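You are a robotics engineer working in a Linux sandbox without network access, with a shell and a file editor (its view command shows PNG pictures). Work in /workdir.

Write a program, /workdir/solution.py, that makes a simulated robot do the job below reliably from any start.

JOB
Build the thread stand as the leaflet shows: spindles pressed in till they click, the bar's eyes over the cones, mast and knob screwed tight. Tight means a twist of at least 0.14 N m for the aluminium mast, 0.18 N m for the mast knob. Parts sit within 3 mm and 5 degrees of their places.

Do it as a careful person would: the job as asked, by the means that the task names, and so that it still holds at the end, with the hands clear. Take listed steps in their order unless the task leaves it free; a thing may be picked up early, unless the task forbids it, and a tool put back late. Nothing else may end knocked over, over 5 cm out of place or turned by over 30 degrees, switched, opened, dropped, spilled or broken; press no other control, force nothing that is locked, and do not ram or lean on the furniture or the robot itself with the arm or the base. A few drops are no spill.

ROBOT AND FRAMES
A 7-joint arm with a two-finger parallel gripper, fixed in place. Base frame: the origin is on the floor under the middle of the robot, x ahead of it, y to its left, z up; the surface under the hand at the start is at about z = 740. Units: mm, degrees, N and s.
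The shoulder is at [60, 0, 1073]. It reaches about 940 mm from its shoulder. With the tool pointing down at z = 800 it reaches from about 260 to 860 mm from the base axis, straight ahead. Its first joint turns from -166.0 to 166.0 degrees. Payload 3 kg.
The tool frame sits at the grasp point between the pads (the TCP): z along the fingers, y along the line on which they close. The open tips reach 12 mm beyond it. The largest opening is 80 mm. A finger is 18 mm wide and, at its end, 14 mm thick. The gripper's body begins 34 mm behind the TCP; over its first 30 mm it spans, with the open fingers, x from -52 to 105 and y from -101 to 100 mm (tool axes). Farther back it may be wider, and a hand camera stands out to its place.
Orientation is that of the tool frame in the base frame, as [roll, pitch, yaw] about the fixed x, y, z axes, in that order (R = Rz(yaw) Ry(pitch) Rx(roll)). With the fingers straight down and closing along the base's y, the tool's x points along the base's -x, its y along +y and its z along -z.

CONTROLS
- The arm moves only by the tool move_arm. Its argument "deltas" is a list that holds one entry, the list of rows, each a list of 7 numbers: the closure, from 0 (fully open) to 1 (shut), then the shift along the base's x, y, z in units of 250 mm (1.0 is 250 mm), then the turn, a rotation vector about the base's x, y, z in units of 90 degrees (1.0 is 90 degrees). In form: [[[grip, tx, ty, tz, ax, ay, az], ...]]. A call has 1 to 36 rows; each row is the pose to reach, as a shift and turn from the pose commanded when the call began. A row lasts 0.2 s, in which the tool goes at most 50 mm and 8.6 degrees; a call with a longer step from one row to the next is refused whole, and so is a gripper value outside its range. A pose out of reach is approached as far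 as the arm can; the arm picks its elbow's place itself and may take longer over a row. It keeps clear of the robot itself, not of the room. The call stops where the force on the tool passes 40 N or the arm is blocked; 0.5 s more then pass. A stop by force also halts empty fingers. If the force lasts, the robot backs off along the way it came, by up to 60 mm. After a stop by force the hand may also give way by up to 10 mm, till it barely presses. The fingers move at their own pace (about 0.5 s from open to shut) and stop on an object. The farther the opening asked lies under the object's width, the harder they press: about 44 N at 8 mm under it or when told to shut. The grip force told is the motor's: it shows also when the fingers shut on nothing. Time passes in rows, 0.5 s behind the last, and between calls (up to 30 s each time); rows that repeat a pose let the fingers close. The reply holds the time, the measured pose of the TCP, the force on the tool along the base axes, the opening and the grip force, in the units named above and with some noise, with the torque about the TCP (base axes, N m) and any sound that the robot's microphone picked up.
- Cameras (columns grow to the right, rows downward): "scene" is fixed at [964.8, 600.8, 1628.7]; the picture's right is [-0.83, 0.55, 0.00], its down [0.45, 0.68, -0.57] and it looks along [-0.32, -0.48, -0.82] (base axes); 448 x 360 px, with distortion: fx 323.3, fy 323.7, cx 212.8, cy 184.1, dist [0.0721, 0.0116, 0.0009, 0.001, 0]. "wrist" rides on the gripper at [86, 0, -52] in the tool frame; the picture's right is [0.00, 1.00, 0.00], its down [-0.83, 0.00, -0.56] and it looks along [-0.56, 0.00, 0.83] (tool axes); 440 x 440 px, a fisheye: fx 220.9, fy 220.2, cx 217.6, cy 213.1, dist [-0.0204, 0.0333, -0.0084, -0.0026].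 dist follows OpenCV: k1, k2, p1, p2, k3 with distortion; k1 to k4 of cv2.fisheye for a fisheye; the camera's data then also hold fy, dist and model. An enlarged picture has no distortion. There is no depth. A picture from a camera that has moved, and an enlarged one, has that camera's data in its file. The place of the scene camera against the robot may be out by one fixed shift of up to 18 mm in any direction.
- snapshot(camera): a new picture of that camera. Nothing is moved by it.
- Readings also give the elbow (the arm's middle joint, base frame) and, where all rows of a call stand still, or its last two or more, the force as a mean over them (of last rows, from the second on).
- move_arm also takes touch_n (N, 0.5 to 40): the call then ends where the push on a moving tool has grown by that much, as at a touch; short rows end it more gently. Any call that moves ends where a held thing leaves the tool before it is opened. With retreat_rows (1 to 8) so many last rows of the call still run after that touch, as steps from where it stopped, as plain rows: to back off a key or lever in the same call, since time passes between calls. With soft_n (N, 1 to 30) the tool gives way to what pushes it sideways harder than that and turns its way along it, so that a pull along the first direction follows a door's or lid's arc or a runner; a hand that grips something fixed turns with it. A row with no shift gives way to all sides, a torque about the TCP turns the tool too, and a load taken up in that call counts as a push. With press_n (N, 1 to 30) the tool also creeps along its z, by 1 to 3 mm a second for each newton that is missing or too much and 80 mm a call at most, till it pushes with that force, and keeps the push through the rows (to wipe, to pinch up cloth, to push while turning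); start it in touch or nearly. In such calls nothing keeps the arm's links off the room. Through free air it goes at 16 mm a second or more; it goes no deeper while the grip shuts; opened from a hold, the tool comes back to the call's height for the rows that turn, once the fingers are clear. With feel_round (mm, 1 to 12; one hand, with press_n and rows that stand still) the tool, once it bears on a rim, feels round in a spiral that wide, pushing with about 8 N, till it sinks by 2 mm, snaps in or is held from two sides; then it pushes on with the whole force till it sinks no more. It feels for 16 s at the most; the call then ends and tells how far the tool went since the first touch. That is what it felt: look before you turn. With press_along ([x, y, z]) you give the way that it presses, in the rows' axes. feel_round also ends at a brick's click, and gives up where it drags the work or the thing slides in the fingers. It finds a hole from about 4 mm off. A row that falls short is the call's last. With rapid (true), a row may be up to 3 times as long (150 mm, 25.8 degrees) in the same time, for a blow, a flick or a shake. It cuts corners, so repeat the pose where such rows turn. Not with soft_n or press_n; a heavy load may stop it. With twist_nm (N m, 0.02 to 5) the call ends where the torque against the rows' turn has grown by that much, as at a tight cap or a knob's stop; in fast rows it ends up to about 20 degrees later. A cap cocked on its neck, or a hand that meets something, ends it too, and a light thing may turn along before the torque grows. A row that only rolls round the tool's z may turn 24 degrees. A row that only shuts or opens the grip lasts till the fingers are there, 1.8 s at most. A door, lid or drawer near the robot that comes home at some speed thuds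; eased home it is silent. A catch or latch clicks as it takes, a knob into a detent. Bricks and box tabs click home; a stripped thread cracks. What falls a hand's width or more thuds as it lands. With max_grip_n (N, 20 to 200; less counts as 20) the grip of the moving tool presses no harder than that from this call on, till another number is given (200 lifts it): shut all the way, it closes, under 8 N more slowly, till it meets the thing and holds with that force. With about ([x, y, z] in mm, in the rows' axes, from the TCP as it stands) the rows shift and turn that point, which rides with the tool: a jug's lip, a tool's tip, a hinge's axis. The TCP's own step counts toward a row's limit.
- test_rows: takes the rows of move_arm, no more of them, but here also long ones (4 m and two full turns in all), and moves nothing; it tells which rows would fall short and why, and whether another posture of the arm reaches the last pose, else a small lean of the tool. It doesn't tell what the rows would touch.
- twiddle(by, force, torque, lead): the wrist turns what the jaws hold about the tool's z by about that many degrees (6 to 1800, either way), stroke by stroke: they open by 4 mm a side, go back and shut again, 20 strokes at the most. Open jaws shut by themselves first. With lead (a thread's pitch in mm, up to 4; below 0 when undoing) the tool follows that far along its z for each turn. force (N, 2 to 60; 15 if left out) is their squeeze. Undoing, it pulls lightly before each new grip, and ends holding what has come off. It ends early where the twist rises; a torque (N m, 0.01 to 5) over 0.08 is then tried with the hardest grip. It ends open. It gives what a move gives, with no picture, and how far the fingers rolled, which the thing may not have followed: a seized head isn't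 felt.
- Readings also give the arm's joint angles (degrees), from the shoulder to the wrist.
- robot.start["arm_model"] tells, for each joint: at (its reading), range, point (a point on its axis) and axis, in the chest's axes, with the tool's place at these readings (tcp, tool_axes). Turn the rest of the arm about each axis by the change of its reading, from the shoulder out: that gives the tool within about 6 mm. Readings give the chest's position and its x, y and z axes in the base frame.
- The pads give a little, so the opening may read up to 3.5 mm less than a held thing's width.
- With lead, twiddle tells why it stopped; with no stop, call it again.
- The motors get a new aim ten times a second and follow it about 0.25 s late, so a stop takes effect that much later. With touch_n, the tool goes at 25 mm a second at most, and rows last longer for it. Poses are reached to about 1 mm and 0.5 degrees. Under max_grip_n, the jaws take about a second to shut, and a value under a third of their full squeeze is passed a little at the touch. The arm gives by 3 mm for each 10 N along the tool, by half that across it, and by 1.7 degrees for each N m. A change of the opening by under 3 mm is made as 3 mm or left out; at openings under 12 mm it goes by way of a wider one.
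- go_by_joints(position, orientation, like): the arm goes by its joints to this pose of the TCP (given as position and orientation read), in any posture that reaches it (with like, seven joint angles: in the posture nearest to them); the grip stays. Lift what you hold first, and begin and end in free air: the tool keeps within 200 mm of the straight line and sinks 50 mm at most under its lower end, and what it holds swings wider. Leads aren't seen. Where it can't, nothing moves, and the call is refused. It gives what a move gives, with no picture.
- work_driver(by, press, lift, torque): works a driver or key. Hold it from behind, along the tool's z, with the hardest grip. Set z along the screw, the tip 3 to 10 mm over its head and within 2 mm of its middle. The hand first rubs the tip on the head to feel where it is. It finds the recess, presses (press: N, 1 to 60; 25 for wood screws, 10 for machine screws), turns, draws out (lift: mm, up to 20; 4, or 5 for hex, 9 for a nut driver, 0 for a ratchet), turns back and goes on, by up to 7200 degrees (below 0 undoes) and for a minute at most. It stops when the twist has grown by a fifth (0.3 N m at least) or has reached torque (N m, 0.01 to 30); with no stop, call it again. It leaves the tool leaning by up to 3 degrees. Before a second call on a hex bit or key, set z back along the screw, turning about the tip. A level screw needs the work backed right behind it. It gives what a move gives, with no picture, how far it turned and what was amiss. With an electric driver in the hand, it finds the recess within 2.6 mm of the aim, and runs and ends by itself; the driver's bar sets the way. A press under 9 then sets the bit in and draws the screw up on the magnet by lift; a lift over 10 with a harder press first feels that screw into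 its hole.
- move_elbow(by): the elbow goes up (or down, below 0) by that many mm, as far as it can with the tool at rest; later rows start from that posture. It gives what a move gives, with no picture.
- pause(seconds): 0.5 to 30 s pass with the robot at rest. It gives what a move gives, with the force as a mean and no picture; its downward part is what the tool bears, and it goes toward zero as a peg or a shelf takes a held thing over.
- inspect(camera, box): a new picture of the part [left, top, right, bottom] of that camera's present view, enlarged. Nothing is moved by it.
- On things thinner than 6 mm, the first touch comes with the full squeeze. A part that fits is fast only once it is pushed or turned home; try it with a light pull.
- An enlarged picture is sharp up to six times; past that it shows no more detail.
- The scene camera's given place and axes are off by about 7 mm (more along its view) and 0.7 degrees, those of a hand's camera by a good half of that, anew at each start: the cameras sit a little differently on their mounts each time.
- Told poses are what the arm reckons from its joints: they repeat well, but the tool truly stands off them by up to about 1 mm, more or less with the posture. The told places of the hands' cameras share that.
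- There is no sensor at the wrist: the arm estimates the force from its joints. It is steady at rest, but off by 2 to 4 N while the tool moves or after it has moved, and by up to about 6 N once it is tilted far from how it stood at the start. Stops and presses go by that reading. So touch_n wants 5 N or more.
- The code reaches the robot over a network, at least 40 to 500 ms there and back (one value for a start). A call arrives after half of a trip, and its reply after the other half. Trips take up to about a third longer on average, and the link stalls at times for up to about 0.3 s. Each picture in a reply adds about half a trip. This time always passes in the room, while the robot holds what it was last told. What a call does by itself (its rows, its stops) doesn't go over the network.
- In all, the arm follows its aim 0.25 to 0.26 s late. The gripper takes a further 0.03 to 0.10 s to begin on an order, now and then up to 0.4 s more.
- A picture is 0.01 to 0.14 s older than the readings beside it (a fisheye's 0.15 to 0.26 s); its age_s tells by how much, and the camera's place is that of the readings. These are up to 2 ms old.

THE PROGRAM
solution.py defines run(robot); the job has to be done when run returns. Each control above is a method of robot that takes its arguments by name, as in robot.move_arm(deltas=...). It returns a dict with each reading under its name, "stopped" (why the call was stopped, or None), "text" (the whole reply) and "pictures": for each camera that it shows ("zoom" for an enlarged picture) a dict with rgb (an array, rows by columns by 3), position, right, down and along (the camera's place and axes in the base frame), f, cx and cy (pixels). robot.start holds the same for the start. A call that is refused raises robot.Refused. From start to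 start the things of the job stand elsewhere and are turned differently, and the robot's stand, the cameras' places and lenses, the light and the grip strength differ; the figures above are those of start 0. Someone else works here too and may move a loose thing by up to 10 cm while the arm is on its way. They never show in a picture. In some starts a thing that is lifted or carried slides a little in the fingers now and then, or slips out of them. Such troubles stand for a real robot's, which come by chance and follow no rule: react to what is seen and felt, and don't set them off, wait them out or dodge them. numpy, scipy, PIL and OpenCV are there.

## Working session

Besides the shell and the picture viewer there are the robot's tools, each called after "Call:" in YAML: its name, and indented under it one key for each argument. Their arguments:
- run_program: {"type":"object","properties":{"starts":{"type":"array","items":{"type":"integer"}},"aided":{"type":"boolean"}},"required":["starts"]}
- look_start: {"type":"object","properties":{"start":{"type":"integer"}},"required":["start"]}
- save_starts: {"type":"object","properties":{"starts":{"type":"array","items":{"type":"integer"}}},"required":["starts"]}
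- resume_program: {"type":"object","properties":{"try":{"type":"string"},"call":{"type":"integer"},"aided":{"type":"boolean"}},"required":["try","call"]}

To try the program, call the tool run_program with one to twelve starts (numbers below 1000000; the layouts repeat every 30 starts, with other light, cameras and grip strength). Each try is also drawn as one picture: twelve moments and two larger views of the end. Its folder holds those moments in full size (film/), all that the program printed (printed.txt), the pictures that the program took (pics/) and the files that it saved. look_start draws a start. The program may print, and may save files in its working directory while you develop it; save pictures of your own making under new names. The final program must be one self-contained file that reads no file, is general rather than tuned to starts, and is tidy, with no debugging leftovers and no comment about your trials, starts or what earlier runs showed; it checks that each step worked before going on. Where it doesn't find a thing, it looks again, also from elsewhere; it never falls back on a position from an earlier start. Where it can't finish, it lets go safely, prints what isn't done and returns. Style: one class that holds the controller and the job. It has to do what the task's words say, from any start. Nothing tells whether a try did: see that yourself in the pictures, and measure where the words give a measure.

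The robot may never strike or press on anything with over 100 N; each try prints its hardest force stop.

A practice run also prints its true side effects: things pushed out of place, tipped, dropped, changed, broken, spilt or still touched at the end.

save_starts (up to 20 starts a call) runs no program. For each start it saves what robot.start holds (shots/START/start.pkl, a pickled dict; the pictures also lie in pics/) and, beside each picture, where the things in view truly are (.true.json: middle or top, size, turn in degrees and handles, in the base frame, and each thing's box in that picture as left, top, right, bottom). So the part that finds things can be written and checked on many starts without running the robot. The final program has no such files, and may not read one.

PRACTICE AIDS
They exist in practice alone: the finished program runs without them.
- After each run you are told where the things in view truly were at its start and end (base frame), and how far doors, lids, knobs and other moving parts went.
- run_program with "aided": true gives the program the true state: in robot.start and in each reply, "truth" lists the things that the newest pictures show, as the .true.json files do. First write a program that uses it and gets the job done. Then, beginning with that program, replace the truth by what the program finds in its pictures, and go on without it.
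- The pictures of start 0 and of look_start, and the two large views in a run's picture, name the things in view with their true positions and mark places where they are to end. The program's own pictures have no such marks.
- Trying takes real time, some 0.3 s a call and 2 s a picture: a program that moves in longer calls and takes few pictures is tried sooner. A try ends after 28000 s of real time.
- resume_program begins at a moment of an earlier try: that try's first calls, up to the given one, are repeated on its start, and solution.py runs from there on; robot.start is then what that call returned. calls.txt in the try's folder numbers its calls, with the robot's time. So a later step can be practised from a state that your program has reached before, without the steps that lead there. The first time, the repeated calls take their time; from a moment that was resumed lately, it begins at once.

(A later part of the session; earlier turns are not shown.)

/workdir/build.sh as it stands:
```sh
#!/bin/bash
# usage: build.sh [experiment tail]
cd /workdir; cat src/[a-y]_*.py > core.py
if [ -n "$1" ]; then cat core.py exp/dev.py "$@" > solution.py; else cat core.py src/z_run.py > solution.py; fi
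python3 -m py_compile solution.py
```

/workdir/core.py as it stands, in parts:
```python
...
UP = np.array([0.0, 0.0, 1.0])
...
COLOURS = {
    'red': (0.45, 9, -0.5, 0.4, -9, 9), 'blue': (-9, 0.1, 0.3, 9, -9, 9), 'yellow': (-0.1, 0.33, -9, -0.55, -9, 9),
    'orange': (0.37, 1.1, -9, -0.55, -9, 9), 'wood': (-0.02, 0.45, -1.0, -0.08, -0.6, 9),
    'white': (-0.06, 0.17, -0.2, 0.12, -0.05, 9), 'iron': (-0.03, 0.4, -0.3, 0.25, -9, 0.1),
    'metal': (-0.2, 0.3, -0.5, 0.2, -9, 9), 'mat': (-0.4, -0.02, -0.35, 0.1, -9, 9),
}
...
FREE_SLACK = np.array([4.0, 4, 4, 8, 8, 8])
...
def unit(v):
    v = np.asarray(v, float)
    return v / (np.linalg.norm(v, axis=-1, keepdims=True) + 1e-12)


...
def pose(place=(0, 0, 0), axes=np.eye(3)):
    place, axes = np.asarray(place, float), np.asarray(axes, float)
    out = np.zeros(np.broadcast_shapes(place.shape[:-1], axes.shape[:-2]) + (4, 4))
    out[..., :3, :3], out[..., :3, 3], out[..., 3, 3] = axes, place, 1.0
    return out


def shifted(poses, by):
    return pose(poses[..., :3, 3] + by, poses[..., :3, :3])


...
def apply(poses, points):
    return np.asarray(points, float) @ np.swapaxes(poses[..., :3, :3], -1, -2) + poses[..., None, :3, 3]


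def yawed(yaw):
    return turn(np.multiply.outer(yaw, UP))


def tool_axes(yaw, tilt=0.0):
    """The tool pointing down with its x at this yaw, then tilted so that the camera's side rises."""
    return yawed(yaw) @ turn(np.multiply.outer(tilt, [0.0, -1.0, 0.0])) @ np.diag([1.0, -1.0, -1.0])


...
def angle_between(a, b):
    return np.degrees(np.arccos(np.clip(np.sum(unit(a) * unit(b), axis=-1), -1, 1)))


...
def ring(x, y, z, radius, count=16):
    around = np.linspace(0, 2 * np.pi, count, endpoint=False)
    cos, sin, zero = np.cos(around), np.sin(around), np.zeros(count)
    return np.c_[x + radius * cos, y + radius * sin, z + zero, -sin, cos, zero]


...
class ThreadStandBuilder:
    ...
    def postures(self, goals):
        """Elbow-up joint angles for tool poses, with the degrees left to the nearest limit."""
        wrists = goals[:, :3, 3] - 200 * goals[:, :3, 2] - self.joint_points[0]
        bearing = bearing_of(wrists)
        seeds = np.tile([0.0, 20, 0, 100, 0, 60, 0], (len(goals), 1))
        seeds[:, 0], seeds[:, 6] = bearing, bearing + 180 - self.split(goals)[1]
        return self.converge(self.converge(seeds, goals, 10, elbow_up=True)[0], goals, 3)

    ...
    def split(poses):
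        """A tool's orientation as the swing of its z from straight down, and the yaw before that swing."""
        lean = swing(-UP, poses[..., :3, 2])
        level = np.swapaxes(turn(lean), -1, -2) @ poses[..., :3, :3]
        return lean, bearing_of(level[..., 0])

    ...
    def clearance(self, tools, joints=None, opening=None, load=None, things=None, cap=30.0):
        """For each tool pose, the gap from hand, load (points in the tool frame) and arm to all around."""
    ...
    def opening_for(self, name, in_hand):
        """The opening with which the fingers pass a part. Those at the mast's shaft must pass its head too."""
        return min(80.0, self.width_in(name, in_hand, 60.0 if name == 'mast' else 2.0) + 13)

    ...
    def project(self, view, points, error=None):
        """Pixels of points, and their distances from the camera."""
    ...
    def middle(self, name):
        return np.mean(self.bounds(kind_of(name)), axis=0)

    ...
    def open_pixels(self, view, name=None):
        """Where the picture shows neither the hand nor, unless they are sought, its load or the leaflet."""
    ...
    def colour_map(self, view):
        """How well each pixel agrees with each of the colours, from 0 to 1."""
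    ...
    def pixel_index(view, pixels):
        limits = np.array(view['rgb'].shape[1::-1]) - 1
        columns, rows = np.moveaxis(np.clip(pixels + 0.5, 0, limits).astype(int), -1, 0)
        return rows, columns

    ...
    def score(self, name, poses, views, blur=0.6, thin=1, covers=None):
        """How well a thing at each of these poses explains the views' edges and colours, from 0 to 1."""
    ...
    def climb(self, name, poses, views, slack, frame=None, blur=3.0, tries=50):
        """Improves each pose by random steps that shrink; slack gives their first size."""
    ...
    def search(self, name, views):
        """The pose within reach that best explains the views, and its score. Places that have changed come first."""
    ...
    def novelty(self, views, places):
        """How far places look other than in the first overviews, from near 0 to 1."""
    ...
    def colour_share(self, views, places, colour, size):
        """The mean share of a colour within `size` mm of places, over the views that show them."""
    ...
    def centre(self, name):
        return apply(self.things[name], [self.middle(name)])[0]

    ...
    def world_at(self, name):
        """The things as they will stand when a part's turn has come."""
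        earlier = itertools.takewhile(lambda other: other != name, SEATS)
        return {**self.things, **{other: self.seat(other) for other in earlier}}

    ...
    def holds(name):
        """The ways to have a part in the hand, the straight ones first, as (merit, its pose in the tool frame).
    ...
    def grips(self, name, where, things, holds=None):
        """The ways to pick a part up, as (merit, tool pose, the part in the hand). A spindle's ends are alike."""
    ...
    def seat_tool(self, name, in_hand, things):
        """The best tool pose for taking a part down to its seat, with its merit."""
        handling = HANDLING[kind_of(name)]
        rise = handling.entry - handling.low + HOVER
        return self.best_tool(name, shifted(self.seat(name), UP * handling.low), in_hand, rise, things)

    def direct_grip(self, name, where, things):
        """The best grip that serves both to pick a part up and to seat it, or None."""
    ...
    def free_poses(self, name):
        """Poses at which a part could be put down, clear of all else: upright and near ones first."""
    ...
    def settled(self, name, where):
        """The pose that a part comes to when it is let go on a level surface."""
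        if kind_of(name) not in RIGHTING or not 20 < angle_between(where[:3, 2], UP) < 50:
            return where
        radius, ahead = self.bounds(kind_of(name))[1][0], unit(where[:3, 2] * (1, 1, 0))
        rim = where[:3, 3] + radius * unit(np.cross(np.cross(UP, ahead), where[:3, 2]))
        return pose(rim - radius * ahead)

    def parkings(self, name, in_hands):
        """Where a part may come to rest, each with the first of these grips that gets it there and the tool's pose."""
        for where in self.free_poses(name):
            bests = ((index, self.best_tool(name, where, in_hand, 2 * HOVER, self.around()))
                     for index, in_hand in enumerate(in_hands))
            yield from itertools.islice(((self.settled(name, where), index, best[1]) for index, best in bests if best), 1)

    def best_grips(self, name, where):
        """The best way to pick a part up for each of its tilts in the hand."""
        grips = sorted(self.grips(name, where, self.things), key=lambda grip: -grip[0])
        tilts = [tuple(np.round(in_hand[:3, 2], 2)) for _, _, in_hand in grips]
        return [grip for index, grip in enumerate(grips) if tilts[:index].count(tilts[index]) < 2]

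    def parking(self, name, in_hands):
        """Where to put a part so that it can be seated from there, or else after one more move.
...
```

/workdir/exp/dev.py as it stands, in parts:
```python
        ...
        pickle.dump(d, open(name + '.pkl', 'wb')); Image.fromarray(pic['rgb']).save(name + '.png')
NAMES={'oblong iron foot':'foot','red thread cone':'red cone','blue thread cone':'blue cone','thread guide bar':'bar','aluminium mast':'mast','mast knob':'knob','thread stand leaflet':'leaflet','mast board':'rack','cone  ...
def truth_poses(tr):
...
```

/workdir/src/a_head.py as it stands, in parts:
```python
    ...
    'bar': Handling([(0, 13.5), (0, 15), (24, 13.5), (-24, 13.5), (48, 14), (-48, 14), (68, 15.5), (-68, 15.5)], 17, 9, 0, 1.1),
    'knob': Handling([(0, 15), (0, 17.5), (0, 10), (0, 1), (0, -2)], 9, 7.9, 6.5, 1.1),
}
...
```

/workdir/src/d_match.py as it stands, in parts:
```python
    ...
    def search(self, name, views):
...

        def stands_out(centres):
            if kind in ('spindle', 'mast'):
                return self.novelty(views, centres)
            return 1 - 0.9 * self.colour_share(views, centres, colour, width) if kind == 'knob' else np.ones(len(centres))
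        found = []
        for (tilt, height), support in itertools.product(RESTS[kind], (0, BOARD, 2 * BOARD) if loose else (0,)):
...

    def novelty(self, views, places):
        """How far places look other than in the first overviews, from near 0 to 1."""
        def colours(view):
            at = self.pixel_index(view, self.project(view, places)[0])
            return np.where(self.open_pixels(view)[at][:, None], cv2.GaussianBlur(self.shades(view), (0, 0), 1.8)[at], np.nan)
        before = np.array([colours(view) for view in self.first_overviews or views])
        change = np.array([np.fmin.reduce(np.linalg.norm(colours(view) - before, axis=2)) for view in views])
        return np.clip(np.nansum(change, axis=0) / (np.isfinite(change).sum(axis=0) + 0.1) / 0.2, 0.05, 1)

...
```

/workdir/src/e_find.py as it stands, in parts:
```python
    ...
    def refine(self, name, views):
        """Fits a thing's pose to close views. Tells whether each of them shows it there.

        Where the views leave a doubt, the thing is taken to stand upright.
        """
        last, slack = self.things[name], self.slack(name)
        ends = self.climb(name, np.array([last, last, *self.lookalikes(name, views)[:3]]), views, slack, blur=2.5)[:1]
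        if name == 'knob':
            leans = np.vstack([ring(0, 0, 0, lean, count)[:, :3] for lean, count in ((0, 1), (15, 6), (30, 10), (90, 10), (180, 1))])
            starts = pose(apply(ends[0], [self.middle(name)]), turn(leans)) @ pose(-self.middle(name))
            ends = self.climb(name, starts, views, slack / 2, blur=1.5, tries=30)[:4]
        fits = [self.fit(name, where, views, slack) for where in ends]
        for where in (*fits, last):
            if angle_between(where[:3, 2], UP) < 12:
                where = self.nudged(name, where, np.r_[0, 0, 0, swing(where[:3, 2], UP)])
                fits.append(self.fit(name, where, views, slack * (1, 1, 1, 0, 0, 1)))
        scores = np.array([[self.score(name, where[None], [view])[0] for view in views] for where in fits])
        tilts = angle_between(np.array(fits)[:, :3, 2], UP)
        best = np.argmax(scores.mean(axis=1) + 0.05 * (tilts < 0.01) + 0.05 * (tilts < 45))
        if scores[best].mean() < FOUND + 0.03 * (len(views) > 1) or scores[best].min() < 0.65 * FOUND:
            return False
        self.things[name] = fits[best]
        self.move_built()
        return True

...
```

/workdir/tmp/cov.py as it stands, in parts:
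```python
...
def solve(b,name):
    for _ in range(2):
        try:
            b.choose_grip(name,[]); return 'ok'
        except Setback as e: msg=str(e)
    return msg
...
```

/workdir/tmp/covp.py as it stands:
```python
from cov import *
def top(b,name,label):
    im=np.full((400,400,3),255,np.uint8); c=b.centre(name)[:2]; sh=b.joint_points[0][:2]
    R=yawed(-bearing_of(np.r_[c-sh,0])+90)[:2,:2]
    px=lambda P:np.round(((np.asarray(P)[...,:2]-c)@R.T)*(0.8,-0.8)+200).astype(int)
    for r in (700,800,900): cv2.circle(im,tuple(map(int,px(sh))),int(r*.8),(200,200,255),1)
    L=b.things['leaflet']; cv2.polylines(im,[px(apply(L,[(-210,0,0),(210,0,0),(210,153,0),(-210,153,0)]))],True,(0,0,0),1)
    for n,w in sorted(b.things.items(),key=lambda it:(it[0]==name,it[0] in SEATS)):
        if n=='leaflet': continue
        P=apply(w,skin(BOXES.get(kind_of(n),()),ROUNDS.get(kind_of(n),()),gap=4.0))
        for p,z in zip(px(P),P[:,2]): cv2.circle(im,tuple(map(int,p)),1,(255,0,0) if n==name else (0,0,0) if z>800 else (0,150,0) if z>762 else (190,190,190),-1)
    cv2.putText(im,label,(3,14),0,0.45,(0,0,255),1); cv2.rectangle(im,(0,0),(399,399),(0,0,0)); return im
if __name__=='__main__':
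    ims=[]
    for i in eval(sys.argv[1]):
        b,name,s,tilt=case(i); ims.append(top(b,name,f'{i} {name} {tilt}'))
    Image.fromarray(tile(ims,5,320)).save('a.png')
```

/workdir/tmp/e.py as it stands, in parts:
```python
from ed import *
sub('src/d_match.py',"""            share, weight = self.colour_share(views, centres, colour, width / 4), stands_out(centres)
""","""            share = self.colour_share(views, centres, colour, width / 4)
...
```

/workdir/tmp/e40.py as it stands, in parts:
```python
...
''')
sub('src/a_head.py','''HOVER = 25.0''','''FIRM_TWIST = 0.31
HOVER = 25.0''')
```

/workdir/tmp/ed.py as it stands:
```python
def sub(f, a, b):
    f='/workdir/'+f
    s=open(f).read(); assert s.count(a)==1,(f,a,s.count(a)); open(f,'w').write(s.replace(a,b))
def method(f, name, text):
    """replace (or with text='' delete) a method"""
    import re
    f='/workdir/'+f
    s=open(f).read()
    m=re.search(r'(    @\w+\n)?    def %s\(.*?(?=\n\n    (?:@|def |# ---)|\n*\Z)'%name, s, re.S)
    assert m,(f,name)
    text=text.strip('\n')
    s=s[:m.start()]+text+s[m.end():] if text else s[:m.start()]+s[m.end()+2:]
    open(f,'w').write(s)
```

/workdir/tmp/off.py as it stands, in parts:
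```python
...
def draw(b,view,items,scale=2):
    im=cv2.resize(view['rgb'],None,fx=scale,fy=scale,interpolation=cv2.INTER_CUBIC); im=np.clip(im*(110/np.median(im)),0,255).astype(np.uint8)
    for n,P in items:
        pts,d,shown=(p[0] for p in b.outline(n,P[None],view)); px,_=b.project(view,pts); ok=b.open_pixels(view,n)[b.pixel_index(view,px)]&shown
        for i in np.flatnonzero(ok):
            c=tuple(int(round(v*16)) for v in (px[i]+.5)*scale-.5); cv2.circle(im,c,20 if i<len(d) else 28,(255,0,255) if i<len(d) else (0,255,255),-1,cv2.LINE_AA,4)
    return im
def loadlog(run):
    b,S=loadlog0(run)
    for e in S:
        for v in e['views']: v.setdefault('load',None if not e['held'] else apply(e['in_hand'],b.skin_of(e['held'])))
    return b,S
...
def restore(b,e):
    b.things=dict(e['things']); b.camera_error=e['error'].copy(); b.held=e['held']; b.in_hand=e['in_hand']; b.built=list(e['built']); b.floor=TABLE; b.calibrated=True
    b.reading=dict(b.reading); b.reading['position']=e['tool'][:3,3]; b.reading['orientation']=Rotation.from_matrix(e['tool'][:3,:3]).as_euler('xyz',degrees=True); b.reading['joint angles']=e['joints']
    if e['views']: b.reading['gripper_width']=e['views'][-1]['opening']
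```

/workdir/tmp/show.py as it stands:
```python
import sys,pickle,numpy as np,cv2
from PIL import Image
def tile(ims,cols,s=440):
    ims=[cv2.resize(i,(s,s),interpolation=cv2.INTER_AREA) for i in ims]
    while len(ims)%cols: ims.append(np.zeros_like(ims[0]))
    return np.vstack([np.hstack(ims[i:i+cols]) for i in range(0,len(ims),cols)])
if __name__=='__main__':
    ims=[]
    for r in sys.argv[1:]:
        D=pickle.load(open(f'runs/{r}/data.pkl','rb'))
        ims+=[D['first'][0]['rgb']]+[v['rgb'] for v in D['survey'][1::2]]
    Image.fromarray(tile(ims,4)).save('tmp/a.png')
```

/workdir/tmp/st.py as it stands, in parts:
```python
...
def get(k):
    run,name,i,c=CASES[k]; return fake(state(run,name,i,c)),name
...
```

View /workdir/tmp/a.png

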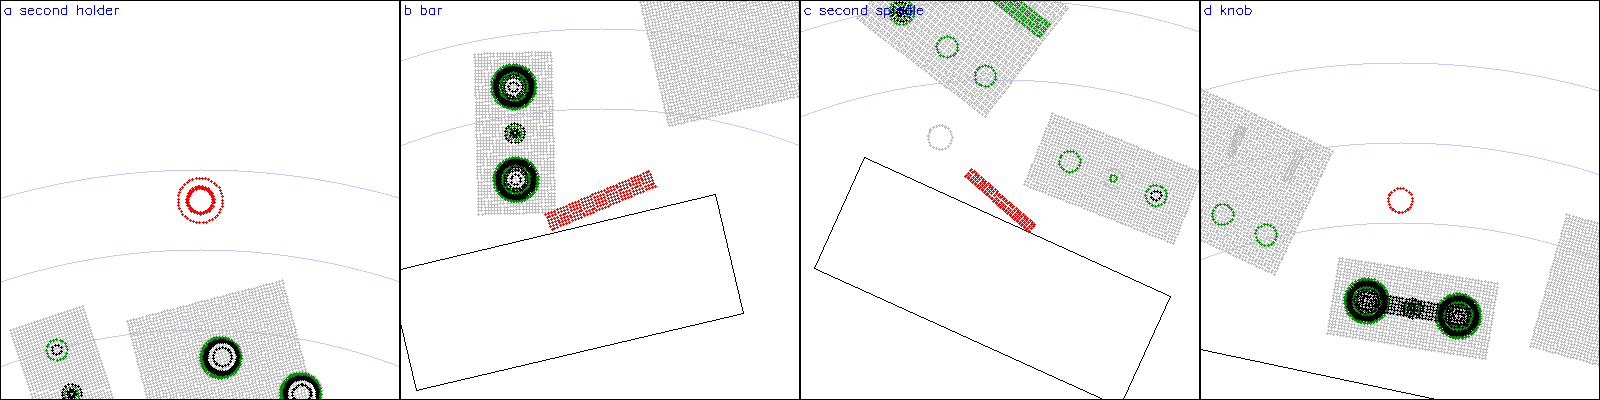

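```bash
cd /workdir/tmp; cat > t_reach.py <<'E'
from st import *
b,name=get('a'); w=b.things[name]
print(b.joint_range, b.joint_points[0])
for merit,ih in b.holds(name):
    t=round(angle_between(ih[:3,2],-UP)); p=np.linalg.inv(ih)[:3,3].round()
    if p[2]!=28 or t>80: continue
    yaws=np.arange(0,360,5.); tools=w@pose(axes=yawed(yaws))@np.linalg.inv(ih)
    j,room=b.postures(tools); gap=b.clearance(tools,j,b.opening_for(name,ih),things=b.things,cap=10.)
    j2,room2=b.postures(shifted(tools,50*UP))
    i=np.argmax(room)
    print(t,'side',np.sign(ih[0,2]).round(),'room',room[i].round(1),room2[i].round(1),'gap',gap[i].round(1),j[i].round())
# max reach at z=768 for each tilt, pointing outward
for side in (1,-1):
  for tilt in (0,12,24,36,48,60):
    rs=np.arange(700,960,2.); ax=tool_axes(0. if side>0 else 180.,side*float(tilt))
    tools=pose(np.c_[rs+60,0*rs,0*rs+768],ax); j,room=b.postures(tools)
    print(side,tilt,ax[:,2].round(2),'room>5:',rs[room>5].max(initial=0),'room>0',rs[room>0].max(initial=0),'conv',rs[room>-80].max(initial=0), 'q4',j[room>-80][-1,3].round(1) if (room>-80).any() else None)
E
python3 t_reach.py
```

```text
[[-164.  164.]
 [ -99.   99.]
 [-164.  164.]
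 [   6.  174.]
 [-164.  164.]
 [ -33.  179.]
 [-209.  119.]] [  59.9    -0.01 1073.1 ]
0 side 0.0 room -90.0 -90.0 gap -84.3 [ -20.   88.    0.   17.   -0.   75. -200.]
6 side 1.0 room -90.0 -90.0 gap -82.9 [ -20.   88.    0.   20.    2.   67. -201.]
6 side -1.0 room -90.0 -90.0 gap -86.0 [ -19.   88.   -0.   15.   -2.   82. -199.]
12 side 1.0 room -90.0 -90.0 gap -80.6 [ -21.   87.    1.   23.    3.   59. -202.]
12 side -1.0 room -90.0 -90.0 gap -88.0 [ -19.   89.   -0.   14.   -3.   89. -198.]
24 side 1.0 room 14.4 22.7 gap -35.4 [ -20.   79.    0.   42.   -0.   34. -179.]
24 side -1.0 room 14.3 22.7 gap -35.7 [-20.  79.   0.  42.  -0.  35.   1.]
36 side 1.0 room 24.4 30.1 gap -19.3 [ -20.   75.   -0.   57.   -1.   12. -179.]
36 side -1.0 room 24.4 32.1 gap -19.3 [-20.  75.  -0.  57.  -1.  12.   1.]
48 side 1.0 room 23.4 31.3 gap -28.3 [-21.  76.   0.  52. -70.  19. -94.]
48 side -1.0 room 23.4 31.3 gap -28.3 [-21.  76.   0.  52. -70.  19.  86.]
60 side 1.0 room 23.3 31.0 gap -15.9 [-21.  76.  -0.  52.  97.  26.  65.]
60 side -1.0 room 23.3 31.0 gap -40.0 [ -21.   76.   -0.   52.   97.   26. -115.]
75 side 1.0 room 23.8 27.5 gap -45.1 [-21.  75.  -0.  54. 137.  31.  33.]
75 side -1.0 room 23.9 27.5 gap -63.1 [ -21.   75.   -0.   54.  137.   31. -147.]
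1 0 [ 0.  0. -1.] room>5: 798.0 room>0 800.0 conv 802.0 q4 26.8
1 12 [ 0.21  0.   -0.98] room>5: 836.0 room>0 838.0 conv 840.0 q4 26.0
1 24 [ 0.41  0.   -0.91] room>5: 866.0 room>0 866.0 conv 868.0 q4 26.8
1 36 [ 0.59  0.   -0.81] room>5: 884.0 room>0 886.0 conv 888.0 q4 26.8
1 48 [ 0.74  0.   -0.67] room>5: 892.0 room>0 892.0 conv 894.0 q4 26.8
1 60 [ 0.87  0.   -0.5 ] room>5: 884.0 room>0 886.0 conv 888.0 q4 26.8
-1 0 [ 0.  0. -1.] room>5: 798.0 room>0 800.0 conv 802.0 q4 26.8
-1 12 [ 0.21 -0.   -0.98] room>5: 836.0 room>0 838.0 conv 840.0 q4 25.4
-1 24 [ 0.41 -0.   -0.91] room>5: 866.0 room>0 866.0 conv 868.0 q4 26.8
-1 36 [ 0.59 -0.   -0.81] room>5: 884.0 room>0 886.0 conv 888.0 q4 26.8
-1 48 [ 0.74 -0.   -0.67] room>5: 892.0 room>0 892.0 conv 894.0 q4 26.8
-1 60 [ 0.87 -0.   -0.5 ] room>5: 884.0 room>0 886.0 conv 888.0 q4 26.8
```

```bash
cd /workdir; cat exp/res.py exp/dev.py; cd tmp; cat > t_k.py <<'E'
from off import *
import os
rows=[]
for d in sorted(glob.glob('/workdir/runs/0[2-4]*/log.pkl')):
    run=d.split('/')[-2]
    try: b,S=loadlog(run)
    except Exception as e: print(run,e); continue
    for i,e in enumerate(S):
        if e['what']=='refine' and e['name']=='knob' and 'knob' in e['things']:
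            restore(b,e); c=b.centre('knob'); col=list(COLOURS).index('orange')
            sh=[]
            for v in e['views']:
                ray=unit(c-v['eye']); a=unit(np.cross(ray,(0.1,0.2,1))); P=c+ring(0,0,0,23,24)[:,:2]@np.array([a,np.cross(ray,a)])
                at=b.pixel_index(v,b.project(v,P)[0]); ok=b.open_pixels(v,'leaflet')[at]
                sh.append((b.colour_map(v)[col][at]*ok).sum()/max(1,ok.sum()))
            t=[x for x in e['truth'] if x['name']=='mast knob']
            err=np.linalg.norm(c-t[0]['centre']) if t else -1
            rows.append((run,i,round(err),np.round(sh,2).tolist(),round(float(b.score('knob',e['things']['knob'][None],e['views'])[0]),2)))
for r in rows:
    if max(r[3])>0.15 or r[2]>30: print(r)
print(len(rows))
E
timeout 560 python3 t_k.py
```

```text
def resumed(robot, run, n, cls=None):
    """A Job restored from a run's log as it was at its last record before call n."""
    import glob
    D = pickle.load(open(glob.glob(f'/workdir/runs/{run}*/log.pkl')[0], 'rb'))
    now = robot.start
    class Proxy:
        start = D['start']
        def __getattr__(self, k): return getattr(robot, k)
    b = (cls or Job)(Proxy())
    e = [e for e in D['saved'] if e['n'] <= n][-1]
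    b.things = dict(e['things']); b.camera_error = e['error'].copy(); b.held = e['held']; b.in_hand = e['in_hand']; b.built = list(e['built'])
    b.picked = e.get('picked') and Pick(*e['picked']); b.misses = e.get('misses', 0)
    b.floor = TABLE; b.calibrated = True; b.n = n
    surveys = [s['views'] for s in D['saved'] if s['what'] == 'survey' and s['n'] <= n]
    b.first_overviews, b.overviews = surveys[0], surveys[-1]
    b.reading = now; b.aim = b.tool
    b.closure = 1.0 if now['finger_force'] > 5 else float(np.clip(1 - now['gripper_width'] / 80, 0, 1))
    return b
def yaws(b):
    return {t['name'].split()[-1]: t['yaw'] for t in b.robot.snapshot(camera='scene')['truth'] if t['name'] in ('aluminium mast', 'mast knob', 'thread guide bar', 'oblong iron foot')}


import pickle, time
from PIL import Image
np.set_printoptions(precision=2, suppress=True, linewidth=170)
class Dev(ThreadStandBuilder):
    verbose = True
    n = 0
    def call(self, control, **a):
        r = super().call(control, **a)
        self.n += 1
        if self.verbose and 'position' in r:
            known = ('clock', 'position', 'orientation', 'force', 'wrist_torque', 'gripper_width', 'finger_force', 'joint angles', 'elbow', 'chest', 'mean force', 'joints allow')
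            extra = [l for l in r['text'].splitlines() if not l.startswith(known)]
            print(f"  #{self.n} {control} { {k: v for k, v in a.items() if k != 'deltas'} or ''} p{r['position']} d{np.round(np.array(r['position']) - self.aim[:3, 3] - (250 * np.array(a['deltas'][0][-1][1:4]) if 'deltas' in a and not r['stopped'] and 'press_n' not in a else 0), 1)} F{r.get('mean force', r['force'])} T{r['wrist_torque']} w{r['gripper_width']} g{r['finger_force']} q{np.round(r['joint angles']).astype(int)}", *extra)
        return r
    def truth(self):
        return self.call('snapshot', camera='scene')['truth']
    def shot(self, name, P=None, size=100, camera='wrist'):
        if P is None:
            pic = self.call('snapshot', camera=camera)['pictures'][camera]
        else:
            c = self.robot.start['pictures'][camera]
            if camera == 'wrist':
                l = (np.array(P) - self.tool[:3, 3]) @ self.tool[:3, :3] - CAMERA_AT
                v = np.array([l[1], l @ [-0.8265, 0, -0.5629], l @ CAMERA_ALONG]); r = np.hypot(v[0], v[1]) + 1e-9
                uv = v[:2] / r * np.arctan2(r, v[2])
            else:
                l = np.array(P) - c['position']; v = np.array([l @ c['right'], l @ c['down'], l @ c['along']]); uv = v[:2] / v[2]
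            u = uv * c['f'] + (c['cx'], c['cy']); h = size / 2 / np.linalg.norm(v) * c['f']
            H, W = c['rgb'].shape[:2]
            pic = self.call('inspect', camera=camera, box=[int(max(0, u[0] - h)), int(max(0, u[1] - h)), int(min(W, u[0] + h)), int(min(H, u[1] + h))])['pictures']['zoom']
        d = dict(pic); d['tool'] = self.tool; d['w'] = self.opening
        pickle.dump(d, open(name + '.pkl', 'wb')); Image.fromarray(pic['rgb']).save(name + '.png')
NAMES={'oblong iron foot':'foot','red thread cone':'red cone','blue thread cone':'blue cone','thread guide bar':'bar','aluminium mast':'mast','mast knob':'knob','thread stand leaflet':'leaflet','mast board':'rack','cone board':'tray','wooden spindle':'spindle','cone holder':'holder'}
def truth_poses(tr):
    out={}
    for t in tr:
        n=NAMES.get(t['name'])
        if not n: continue
        R=yawed(float(t['yaw'])); c=np.array(t['centre']); h=t['size'][2]
        if n in('spindle','holder'):
            if any(k.endswith(n) and np.linalg.norm(apply(v,[[0,0,h/2]])[0]-c)<8 for k,v in out.items()): continue
            n=('second ' if 'first '+n in out else 'first ')+n
        out[n]=pose(c-R@[0,96.5 if n=='leaflet' else 0,h/2],R)
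    return out
('040_start72', 70, 195, [0.0], 0.03)
('040_start72', 72, 195, [0.12], 0.0)
('042_start68', 74, 826, [0.67], 0.76)
('042_start68', 75, 835, [0.75, 0.62], 0.62)
('042_start68', 76, 813, [1.0], 0.67)
('042_start68', 77, 805, [1.0, 0.66], 0.54)
('042_start68', 78, 797, [0.51], 0.71)
('042_start68', 79, 799, [0.62, 0.75], 0.57)
('042_start68', 80, 806, [1.0], 0.53)
('042_start68', 81, 807, [0.7, 0.77], 0.44)
('042_start68', 82, 800, [0.67], 0.7)
('042_start68', 83, 792, [0.67, 0.71], 0.5)
('042_start68', 84, 780, [0.62], 0.61)
('042_start68', 85, 792, [0.71, 0.62], 0.58)
('042_start68', 86, 794, [0.71], 0.7)
('042_start68', 87, 792, [0.67, 0.75], 0.58)
111
```

```bash
cd /workdir/tmp; cat > t_k2.py <<'E'
from off import *
b,S=loadlog('042_start68')
for i,e in enumerate(S):
    if e['what'] in('survey','calibrated'):
        restore(b,e); print(i,e['what'],e['n'],b.centre('knob'),len(e['views']))
        if e['views']:
            w=pose((639,359,748)); print('  at true',[b.score('knob',b.climb('knob',w[None],e['views'],FREE_SLACK),[v],2.0).round(2) for v in e['views']], b.score('knob',b.climb('knob',w[None],e['views'],FREE_SLACK),e['views'],2.0))
sv=[e for e in S if e['what']=='survey']
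restore(b,sv[4]); 
Image.fromarray(tile([draw(b,v,[('knob',pose((639,359,748))),('knob',b.things['knob'])],1) for v in sv[4]['views']],3,500)).save('a.png')
E
python3 t_k2.py
```

```text
0 survey 12 [640.16 354.03 766.96] 3
  at true [array([0.61]), array([0.03]), array([0.])] [0.53]
1 calibrated 23 [639.15 356.82 764.45] 0
5 survey 52 [639.67 356.39 763.08] 3
  at true [array([0.62]), array([0.]), array([0.])] [0.37]
14 survey 105 [639.72 358.16 759.23] 3
  at true [array([0.62]), array([0.]), array([0.])] [0.37]
30 survey 228 [639.9  361.5  751.55] 3
  at true [array([0.63]), array([0.04]), array([0.])] [0.6]
43 survey 284 [ 368.18 -420.88  765.83] 3
  at true [array([0.6]), array([0.]), array([0.])] [0.51]
48 survey 304 [ 368.08 -419.18  767.48] 3
  at true [array([0.57]), array([0.]), array([0.])] [0.35]
67 survey 375 [ 369.97 -419.51  766.57] 3
  at true [array([0.61]), array([0.]), array([0.])] [0.36]
```

View /workdir/tmp/a.png

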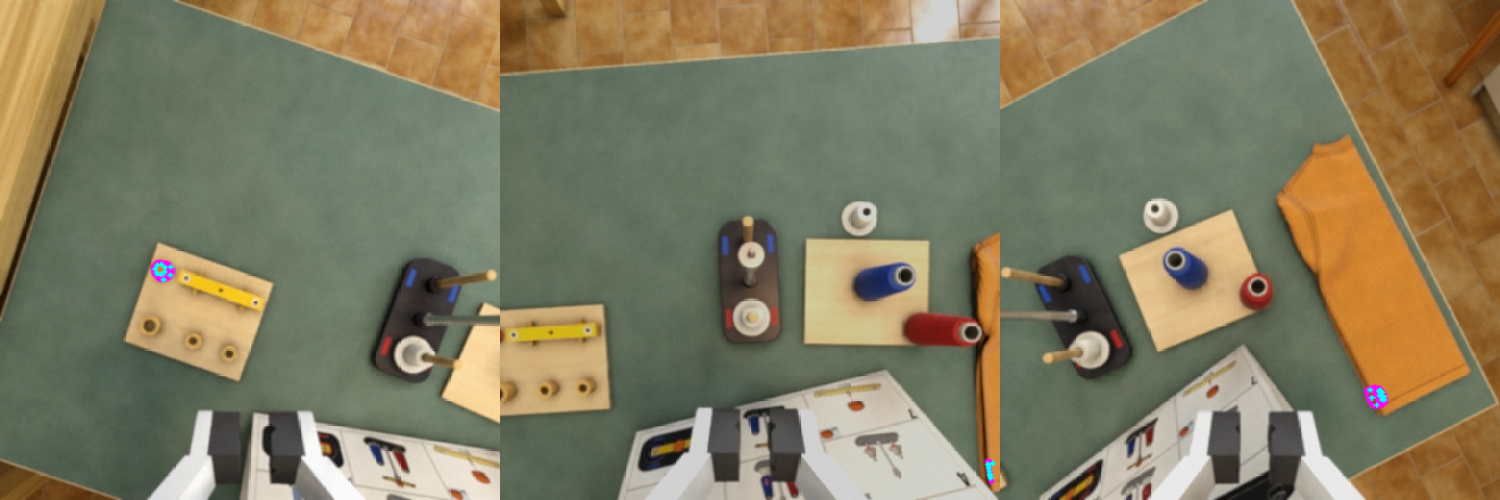

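```bash
cd /workdir/tmp; cat > t_k3.py <<'E'
from off import *
b,S=loadlog('042_start68')
sv=[e for e in S if e['what']=='survey']
b.first_overviews=sv[0]['views']
col=list(COLOURS).index('orange')
for k in (1,2,3,4,5):
    e=sv[k]; restore(b,e); del b.things['knob']; V=e['views']
    w,s=b.search('knob',V); c=apply(w,[b.middle('knob')])
    T=np.array([[639,359,756.]])
    print(k,c,round(s,2),'share true',b.colour_share(V,T,col,30.),b.colour_share(V,T,col,7.5),'share found',b.colour_share(V,c,col,30.),'score true',b.score('knob',pose((639,359,748))[None],V,2.0),'nov',b.novelty(V,np.vstack([T,c])),b.things['rack'][:3,3])
Image.fromarray(tile([np.uint8(255*np.dstack([b.colour_map(v)[col]]*3)) for v in V],3,500)).save('a.png')
E
python3 t_k3.py
```

```text
1 [[639.27 361.19 752.16]] 0.45 share true [0.04] [0.78] share found [0.04] score true [0.45] nov [0.08 0.13] [593.98 282.73 740.  ]
2 [[639.32 359.3  755.03]] 0.41 share true [0.04] [0.8] share found [0.04] score true [0.43] nov [0.19 0.22] [593.98 282.73 740.  ]
3 [[639.84 361.67 751.58]] 0.46 share true [0.04] [0.8] share found [0.04] score true [0.57] nov [0.12 0.12] [593.98 282.73 740.  ]
4 [[ 368.18 -420.88  765.83]] 0.29 share true [0.04] [0.8] share found [0.47] score true [0.44] nov [0.08 0.25] [593.98 282.73 740.  ]
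5 [[ 726.04 -434.54  772.79]] 0.22 share true [0.04] [0.79] share found [0.33] score true [0.5] nov [0.05 1.  ] [593.98 282.73 740.  ]
```

View /workdir/tmp/a.png

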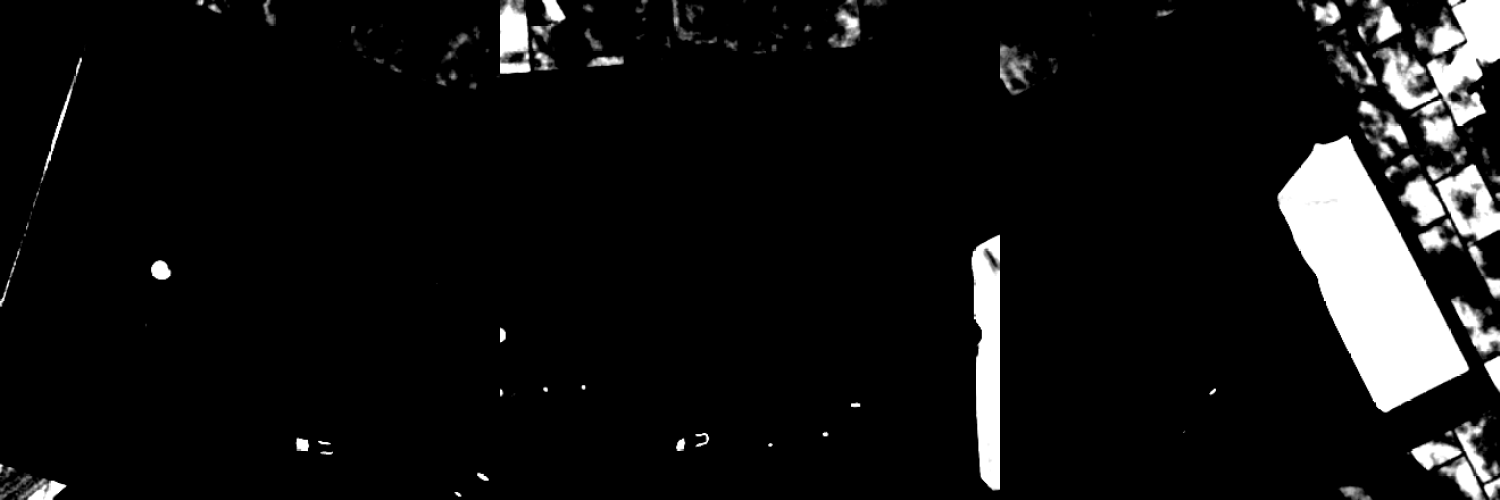

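```bash
cd /workdir/tmp; cat > t_k4.py <<'E'
from off import *
col=list(COLOURS).index('orange')
so=[];sc=[];fc=[]
for d in sorted(glob.glob('/workdir/runs/0[2-4]*/log.pkl')):
    run=d.split('/')[-2]
    b,S=loadlog(run)
    for i,e in enumerate(S):
        t=[x for x in e['truth'] if x['name']=='mast knob']
        if not t or 'knob' not in e['things']: continue
        if e['what']=='survey':
            restore(b,e); so.append((round(float(b.colour_share(e['views'],np.array([t[0]['centre']],float),col,30.)[0]),2),run))
        if e['what']=='refine' and e['name']=='knob':
            restore(b,e); c=b.centre('knob'); err=np.linalg.norm(c-t[0]['centre'])
            (sc if err<10 else fc).append((round(float(b.colour_share(e['views'],c[None],col,30.)[0]),2),run))
print(len(so),sorted(so)[-12:]); print(len(sc),sorted(sc)[-12:]); print(sorted(fc))
E
timeout 560 python3 t_k4.py; ls /workdir/runs/*/log.pkl | wc -l; df -h /workdir | tail -1
```

```text
60 [(0.1, '042_start73'), (0.1, '042_start73'), (0.12, '040_start61'), (0.12, '040_start63'), (0.12, '040_start63'), (0.12, '040_start63'), (0.12, '040_start63'), (0.12, '040_start63'), (0.12, '042_start77'), (0.14, '040_start66'), (0.15, '032_start40'), (0.16, '021_start10')]
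77 [(0.09, '042_start65'), (0.09, '042_start65'), (0.09, '042_start65'), (0.09, '042_start77'), (0.1, '040_start61'), (0.1, '040_start61'), (0.1, '040_start66'), (0.1, '042_start65'), (0.1, '042_start65'), (0.11, '040_start72'), (0.13, '040_start72'), (0.13, '040_start72')]
[(-0.2, '040_start72'), (-0.09, '040_start72'), (0.51, '042_start68'), (0.55, '042_start68'), (0.57, '042_start68'), (0.57, '042_start68'), (0.59, '042_start68'), (0.6, '042_start68'), (0.61, '042_start68'), (0.64, '042_start68'), (0.64, '042_start68'), (0.66, '042_start68'), (0.7, '042_start68'), (0.7, '042_start68'), (0.76, '042_start68'), (0.84, '042_start68')]
16
/dev/vda        252G  2.9G   79G   4% /
```

```bash
cd /workdir/tmp; python3 - <<'E'
from ed import *
sub('src/d_match.py',"""        def stands_out(centres):
            if kind in ('spindle', 'mast'):
                return self.novelty(views, centres)
            return 1 - 0.9 * self.colour_share(views, centres, colour, width) if kind == 'knob' else np.ones(len(centres))
""","""        def stands_out(centres):
            return self.novelty(views, centres) if kind in ('spindle', 'mast') else self.set_off(name, views, centres)
""")
sub('src/d_match.py',"""    def novelty(self, views, places):
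""","""    def set_off(self, name, views, places):
        \"\"\"How far the surroundings of places suit a thing, from 0 to 1: the knob is no corner of something orange.\"\"\"
        if name != 'knob':
            return np.ones(len(places))
        return np.clip(1.9 - 5 * self.colour_share(views, places, list(COLOURS).index('orange'), 30.0), 0, 1)

    def novelty(self, views, places):
""")
sub('src/e_find.py',"""        tilts = angle_between(np.array(fits)[:, :3, 2], UP)
""","""        scores *= self.set_off(name, views, apply(ends[0], [self.middle(name)]))
        tilts = angle_between(np.array(fits)[:, :3, 2], UP)
""")
sub('src/a_head.py',"[(0, 15), (0, 17.5), (0, 10), (0, 1), (0, -2)]","[(0, 15), (0, 17.5), (0, 10), (0, 1), (0, -2), (3, 15), (3, -2)]")
E
cd ..; ./build.sh; cd tmp; python3 t_k3.py; cat > t_d.py <<'E'
from st import *
b,name=get('d'); t0=time.process_time()
print(solve(b,name),b.ops,time.process_time()-t0,b.centre(name),b.things[name][:3,2])
b,name=get('d')
for k in range(3):
    g=b.direct_grip(name,b.things[name],b.things)
    if g: print('direct',angle_between(g[2][:3,2],-UP),np.linalg.inv(g[2])[:3,3],b.split(g[1]),b.split(b.seat_tool(name,g[2],b.things)[1])); break
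    gs=b.best_grips(name,b.things[name]); p=b.parking(name,[g[2] for g in gs]); ih=gs[p[0]][2]
    print('grip',angle_between(ih[:3,2],-UP),np.linalg.inv(ih)[:3,3],'park',(p[1]@ih)[:3,3],(p[1]@ih)[:3,2],b.split(p[1]))
    b.things[name]=b.settled(name,p[1]@ih)
E
python3 t_d.py
```

```text
1 [[639.27 361.19 752.16]] 0.47 share true [0.04] [0.78] share found [0.04] score true [0.45] nov [0.08 0.13] [593.98 282.73 740.  ]
2 [[638.8  351.83 770.02]] 0.42 share true [0.04] [0.8] share found [0.03] score true [0.43] nov [0.19 0.23] [593.98 282.73 740.  ]
3 [[639.54 351.69 774.47]] 0.5 share true [0.04] [0.8] share found [0.03] score true [0.57] nov [0.12 0.09] [593.98 282.73 740.  ]
4 [[638.86 355.22 767.13]] 0.51 share true [0.04] [0.8] share found [0.03] score true [0.44] nov [0.08 0.12] [593.98 282.73 740.  ]
5 [[638.77 354.17 773.65]] 0.51 share true [0.04] [0.79] share found [0.03] score true [0.5] nov [0.05 0.05] [593.98 282.73 740.  ]
ok ['pick knob', 'pick knob'] 42.064809683 [696.45 475.49 781.  ] [-0.98  0.19  0.  ]
grip 134.9999999998854 [ 3. -0. -2.] park [689.85 470.98 781.  ] [0.83 0.56 0.  ] (array([ 22.16, -39.42,   0.  ]), np.float64(-143.6050729729477))
grip 89.99999999999999 [ 0. -0.  1.] park [704.31 474.01 781.  ] [-0.98  0.19  0.  ] (array([ 4.91, -0.93,  0.  ]), np.float64(169.32276976395391))
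direct 48.00000000010319 [-0. -0. 15.] (array([  0.18, -42.96,   0.  ]), np.float64(-14.524198810384599)) (array([ 37.45, -30.02,   0.  ]), np.float64(-128.71804144876597))
```

```bash
cd /workdir/tmp; cat > t_d2.py <<'E'
from st import *
b,name=get('d')
gs=b.best_grips(name,b.things[name]); print([(round(angle_between(g[2][:3,2],-UP)),np.linalg.inv(g[2])[:3,3].round().tolist(),np.sign(g[2][0,2])) for g in gs])
things=b.world_at(name)
seating=[h for h in b.holds(name) if b.seat_tool(name,h[1],things)]
print([(round(angle_between(g[1][:3,2],-UP)),np.linalg.inv(g[1])[:3,3].round().tolist()) for g in seating if angle_between(g[1][:3,2],-UP)>30])
for where,i,tool in b.parkings(name,[g[2] for g in gs]):
    print(apply(where,[b.middle(name)])[0],where[:3,2],i,tool[2,3].round(1),len(list(b.grips(name,where,things,seating))))
for h in b.holds(name):
    if round(angle_between(h[1][:3,2],-UP))==135:
        w=[w for w in b.free_poses(name) if abs(w[2,2])<.1 and w[2,3]<760][0]
        tools=w@pose(axes=yawed(np.arange(0,360,5.)))@np.linalg.inv(h[1]); i=tools[:,2,2].argmin()
        j,room=b.postures(tools[i:i+1])
        print(np.linalg.inv(h[1])[:3,3],tools[i][:3,3],tools[i][:3,2],room,b.clearance(tools[i:i+1],j,43.,things={}),b.clearance(tools[i:i+1],None,43.,things={}),b.clearance(tools[i:i+1],j,43.,things={**things,name:w}),b.opening_for(name,h[1]))
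E
python3 t_d2.py
```

```text
[(135, [-0.0, -0.0, -2.0], np.float64(-1.0)), (155, [-0.0, -0.0, -2.0], np.float64(1.0)), (155, [-0.0, -0.0, -2.0], np.float64(-1.0)), (135, [3.0, -0.0, -2.0], np.float64(-1.0)), (155, [-3.0, -0.0, -2.0], np.float64(1.0)), (155, [3.0, -0.0, -2.0], np.float64(-1.0))]
[(36, [-0.0, -0.0, 15.0]), (36, [0.0, -0.0, 15.0]), (36, [0.0, -0.0, 18.0]), (36, [-0.0, -0.0, 18.0]), (36, [-0.0, -0.0, 10.0]), (36, [0.0, -0.0, 10.0]), (36, [0.0, -0.0, 1.0]), (36, [0.0, -0.0, 1.0]), (36, [0.0, -0.0, -2.0]), (36, [0.0, -0.0, -2.0]), (48, [0.0, -0.0, 15.0]), (48, [-0.0, -0.0, 15.0]), (48, [0.0, -0.0, 18.0]), (48, [-0.0, -0.0, 18.0]), (48, [0.0, -0.0, 10.0]), (48, [-0.0, -0.0, 10.0]), (48, [0.0, -0.0, 1.0]), (48, [-0.0, -0.0, 1.0]), (48, [0.0, -0.0, -2.0]), (48, [-0.0, -0.0, -2.0]), (48, [-3.0, -0.0, 15.0]), (48, [3.0, -0.0, 15.0]), (48, [-3.0, -0.0, -2.0]), (48, [3.0, -0.0, -2.0]), (60, [-0.0, -0.0, 15.0]), (60, [0.0, -0.0, 15.0]), (60, [-0.0, -0.0, 18.0]), (60, [0.0, -0.0, 18.0]), (60, [0.0, -0.0, 10.0]), (60, [-0.0, -0.0, 10.0]), (60, [0.0, -0.0, 1.0]), (60, [-0.0, -0.0, 1.0]), (60, [0.0, -0.0, -2.0]), (60, [-0.0, -0.0, -2.0]), (60, [-3.0, -0.0, 15.0]), (60, [3.0, -0.0, 15.0]), (60, [-3.0, -0.0, -2.0]), (60, [3.0, -0.0, -2.0]), (75, [0.0, -0.0, 15.0]), (75, [-0.0, -0.0, 15.0]), (75, [0.0, -0.0, 18.0]), (75, [-0.0, -0.0, 18.0]), (75, [-0.0, -0.0, 10.0]), (75, [0.0, -0.0, 10.0]), (75, [-3.0, -0.0, 15.0]), (75, [3.0, -0.0, 15.0]), (90, [0.0, -0.0, 15.0]), (90, [-0.0, -0.0, 15.0]), (90, [0.0, -0.0, 18.0]), (90, [-0.0, -0.0, 18.0]), (90, [-3.0, -0.0, 15.0]), (90, [3.0, -0.0, 15.0])]
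[696.45 475.49 781.  ] [0.83 0.56 0.  ] 3 784.0 0
[ 0. -0. 15.] [ 568.16 -123.51  755.  ] [-0.69  0.15 -0.71] [47.7] [0.15] [0.15] [0.15] 42.96149521513158
[-0. -0. 15.] [ 568.16 -123.51  755.  ] [-0.69  0.15 -0.71] [28.28] [-25.31] [-25.31] [-25.31] 42.96149521513158
[ 0.  -0.  17.5] [ 565.72 -122.98  755.  ] [-0.69  0.15 -0.71] [48.09] [0.15] [0.15] [0.15] 42.96149521513158
[-0.  -0.  17.5] [ 565.72 -122.98  755.  ] [-0.69  0.15 -0.71] [28.28] [-25.31] [-25.31] [-25.31] 42.96149521513158
[ 0. -0. 10.] [ 573.05 -124.58  755.  ] [-0.69  0.15 -0.71] [46.91] [0.15] [0.15] [0.15] 42.96149521513158
[-0. -0. 10.] [ 573.05 -124.58  755.  ] [-0.69  0.15 -0.71] [28.28] [-25.31] [-25.31] [-25.31] 42.96149521513158
[ 0. -0.  1.] [ 581.84 -126.49  755.  ] [-0.69  0.15 -0.71] [45.44] [0.15] [0.15] [0.15] 42.96149521513158
[-0. -0.  1.] [ 581.84 -126.49  755.  ] [-0.69  0.15 -0.71] [28.27] [-25.31] [-25.31] [-25.31] 42.96149521513158
[ 0. -0. -2.] [ 584.77 -127.12  755.  ] [-0.69  0.15 -0.71] [44.93] [0.15] [0.15] [0.15] 42.96149521513158
[-0. -0. -2.] [ 584.77 -127.12  755.  ] [-0.69  0.15 -0.71] [28.27] [-25.31] [-25.31] [-25.31] 42.96149521513158
[-3. -0. 15.] [ 568.16 -123.51  758.  ] [-0.69  0.15 -0.71] [48.07] [3.15] [3.15] [3.15] 42.96149521513158
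[ 3. -0. 15.] [ 568.16 -123.51  758.  ] [-0.69  0.15 -0.71] [28.28] [-22.31] [-22.31] [-22.31] 42.96149521513158
[-3. -0. -2.] [ 584.77 -127.12  758.  ] [-0.69  0.15 -0.71] [45.3] [3.15] [3.15] [3.15] 42.96149521513158
[ 3. -0. -2.] [ 584.77 -127.12  758.  ] [-0.69  0.15 -0.71] [28.27] [-22.31] [-22.31] [-22.31] 42.96149521513158
```

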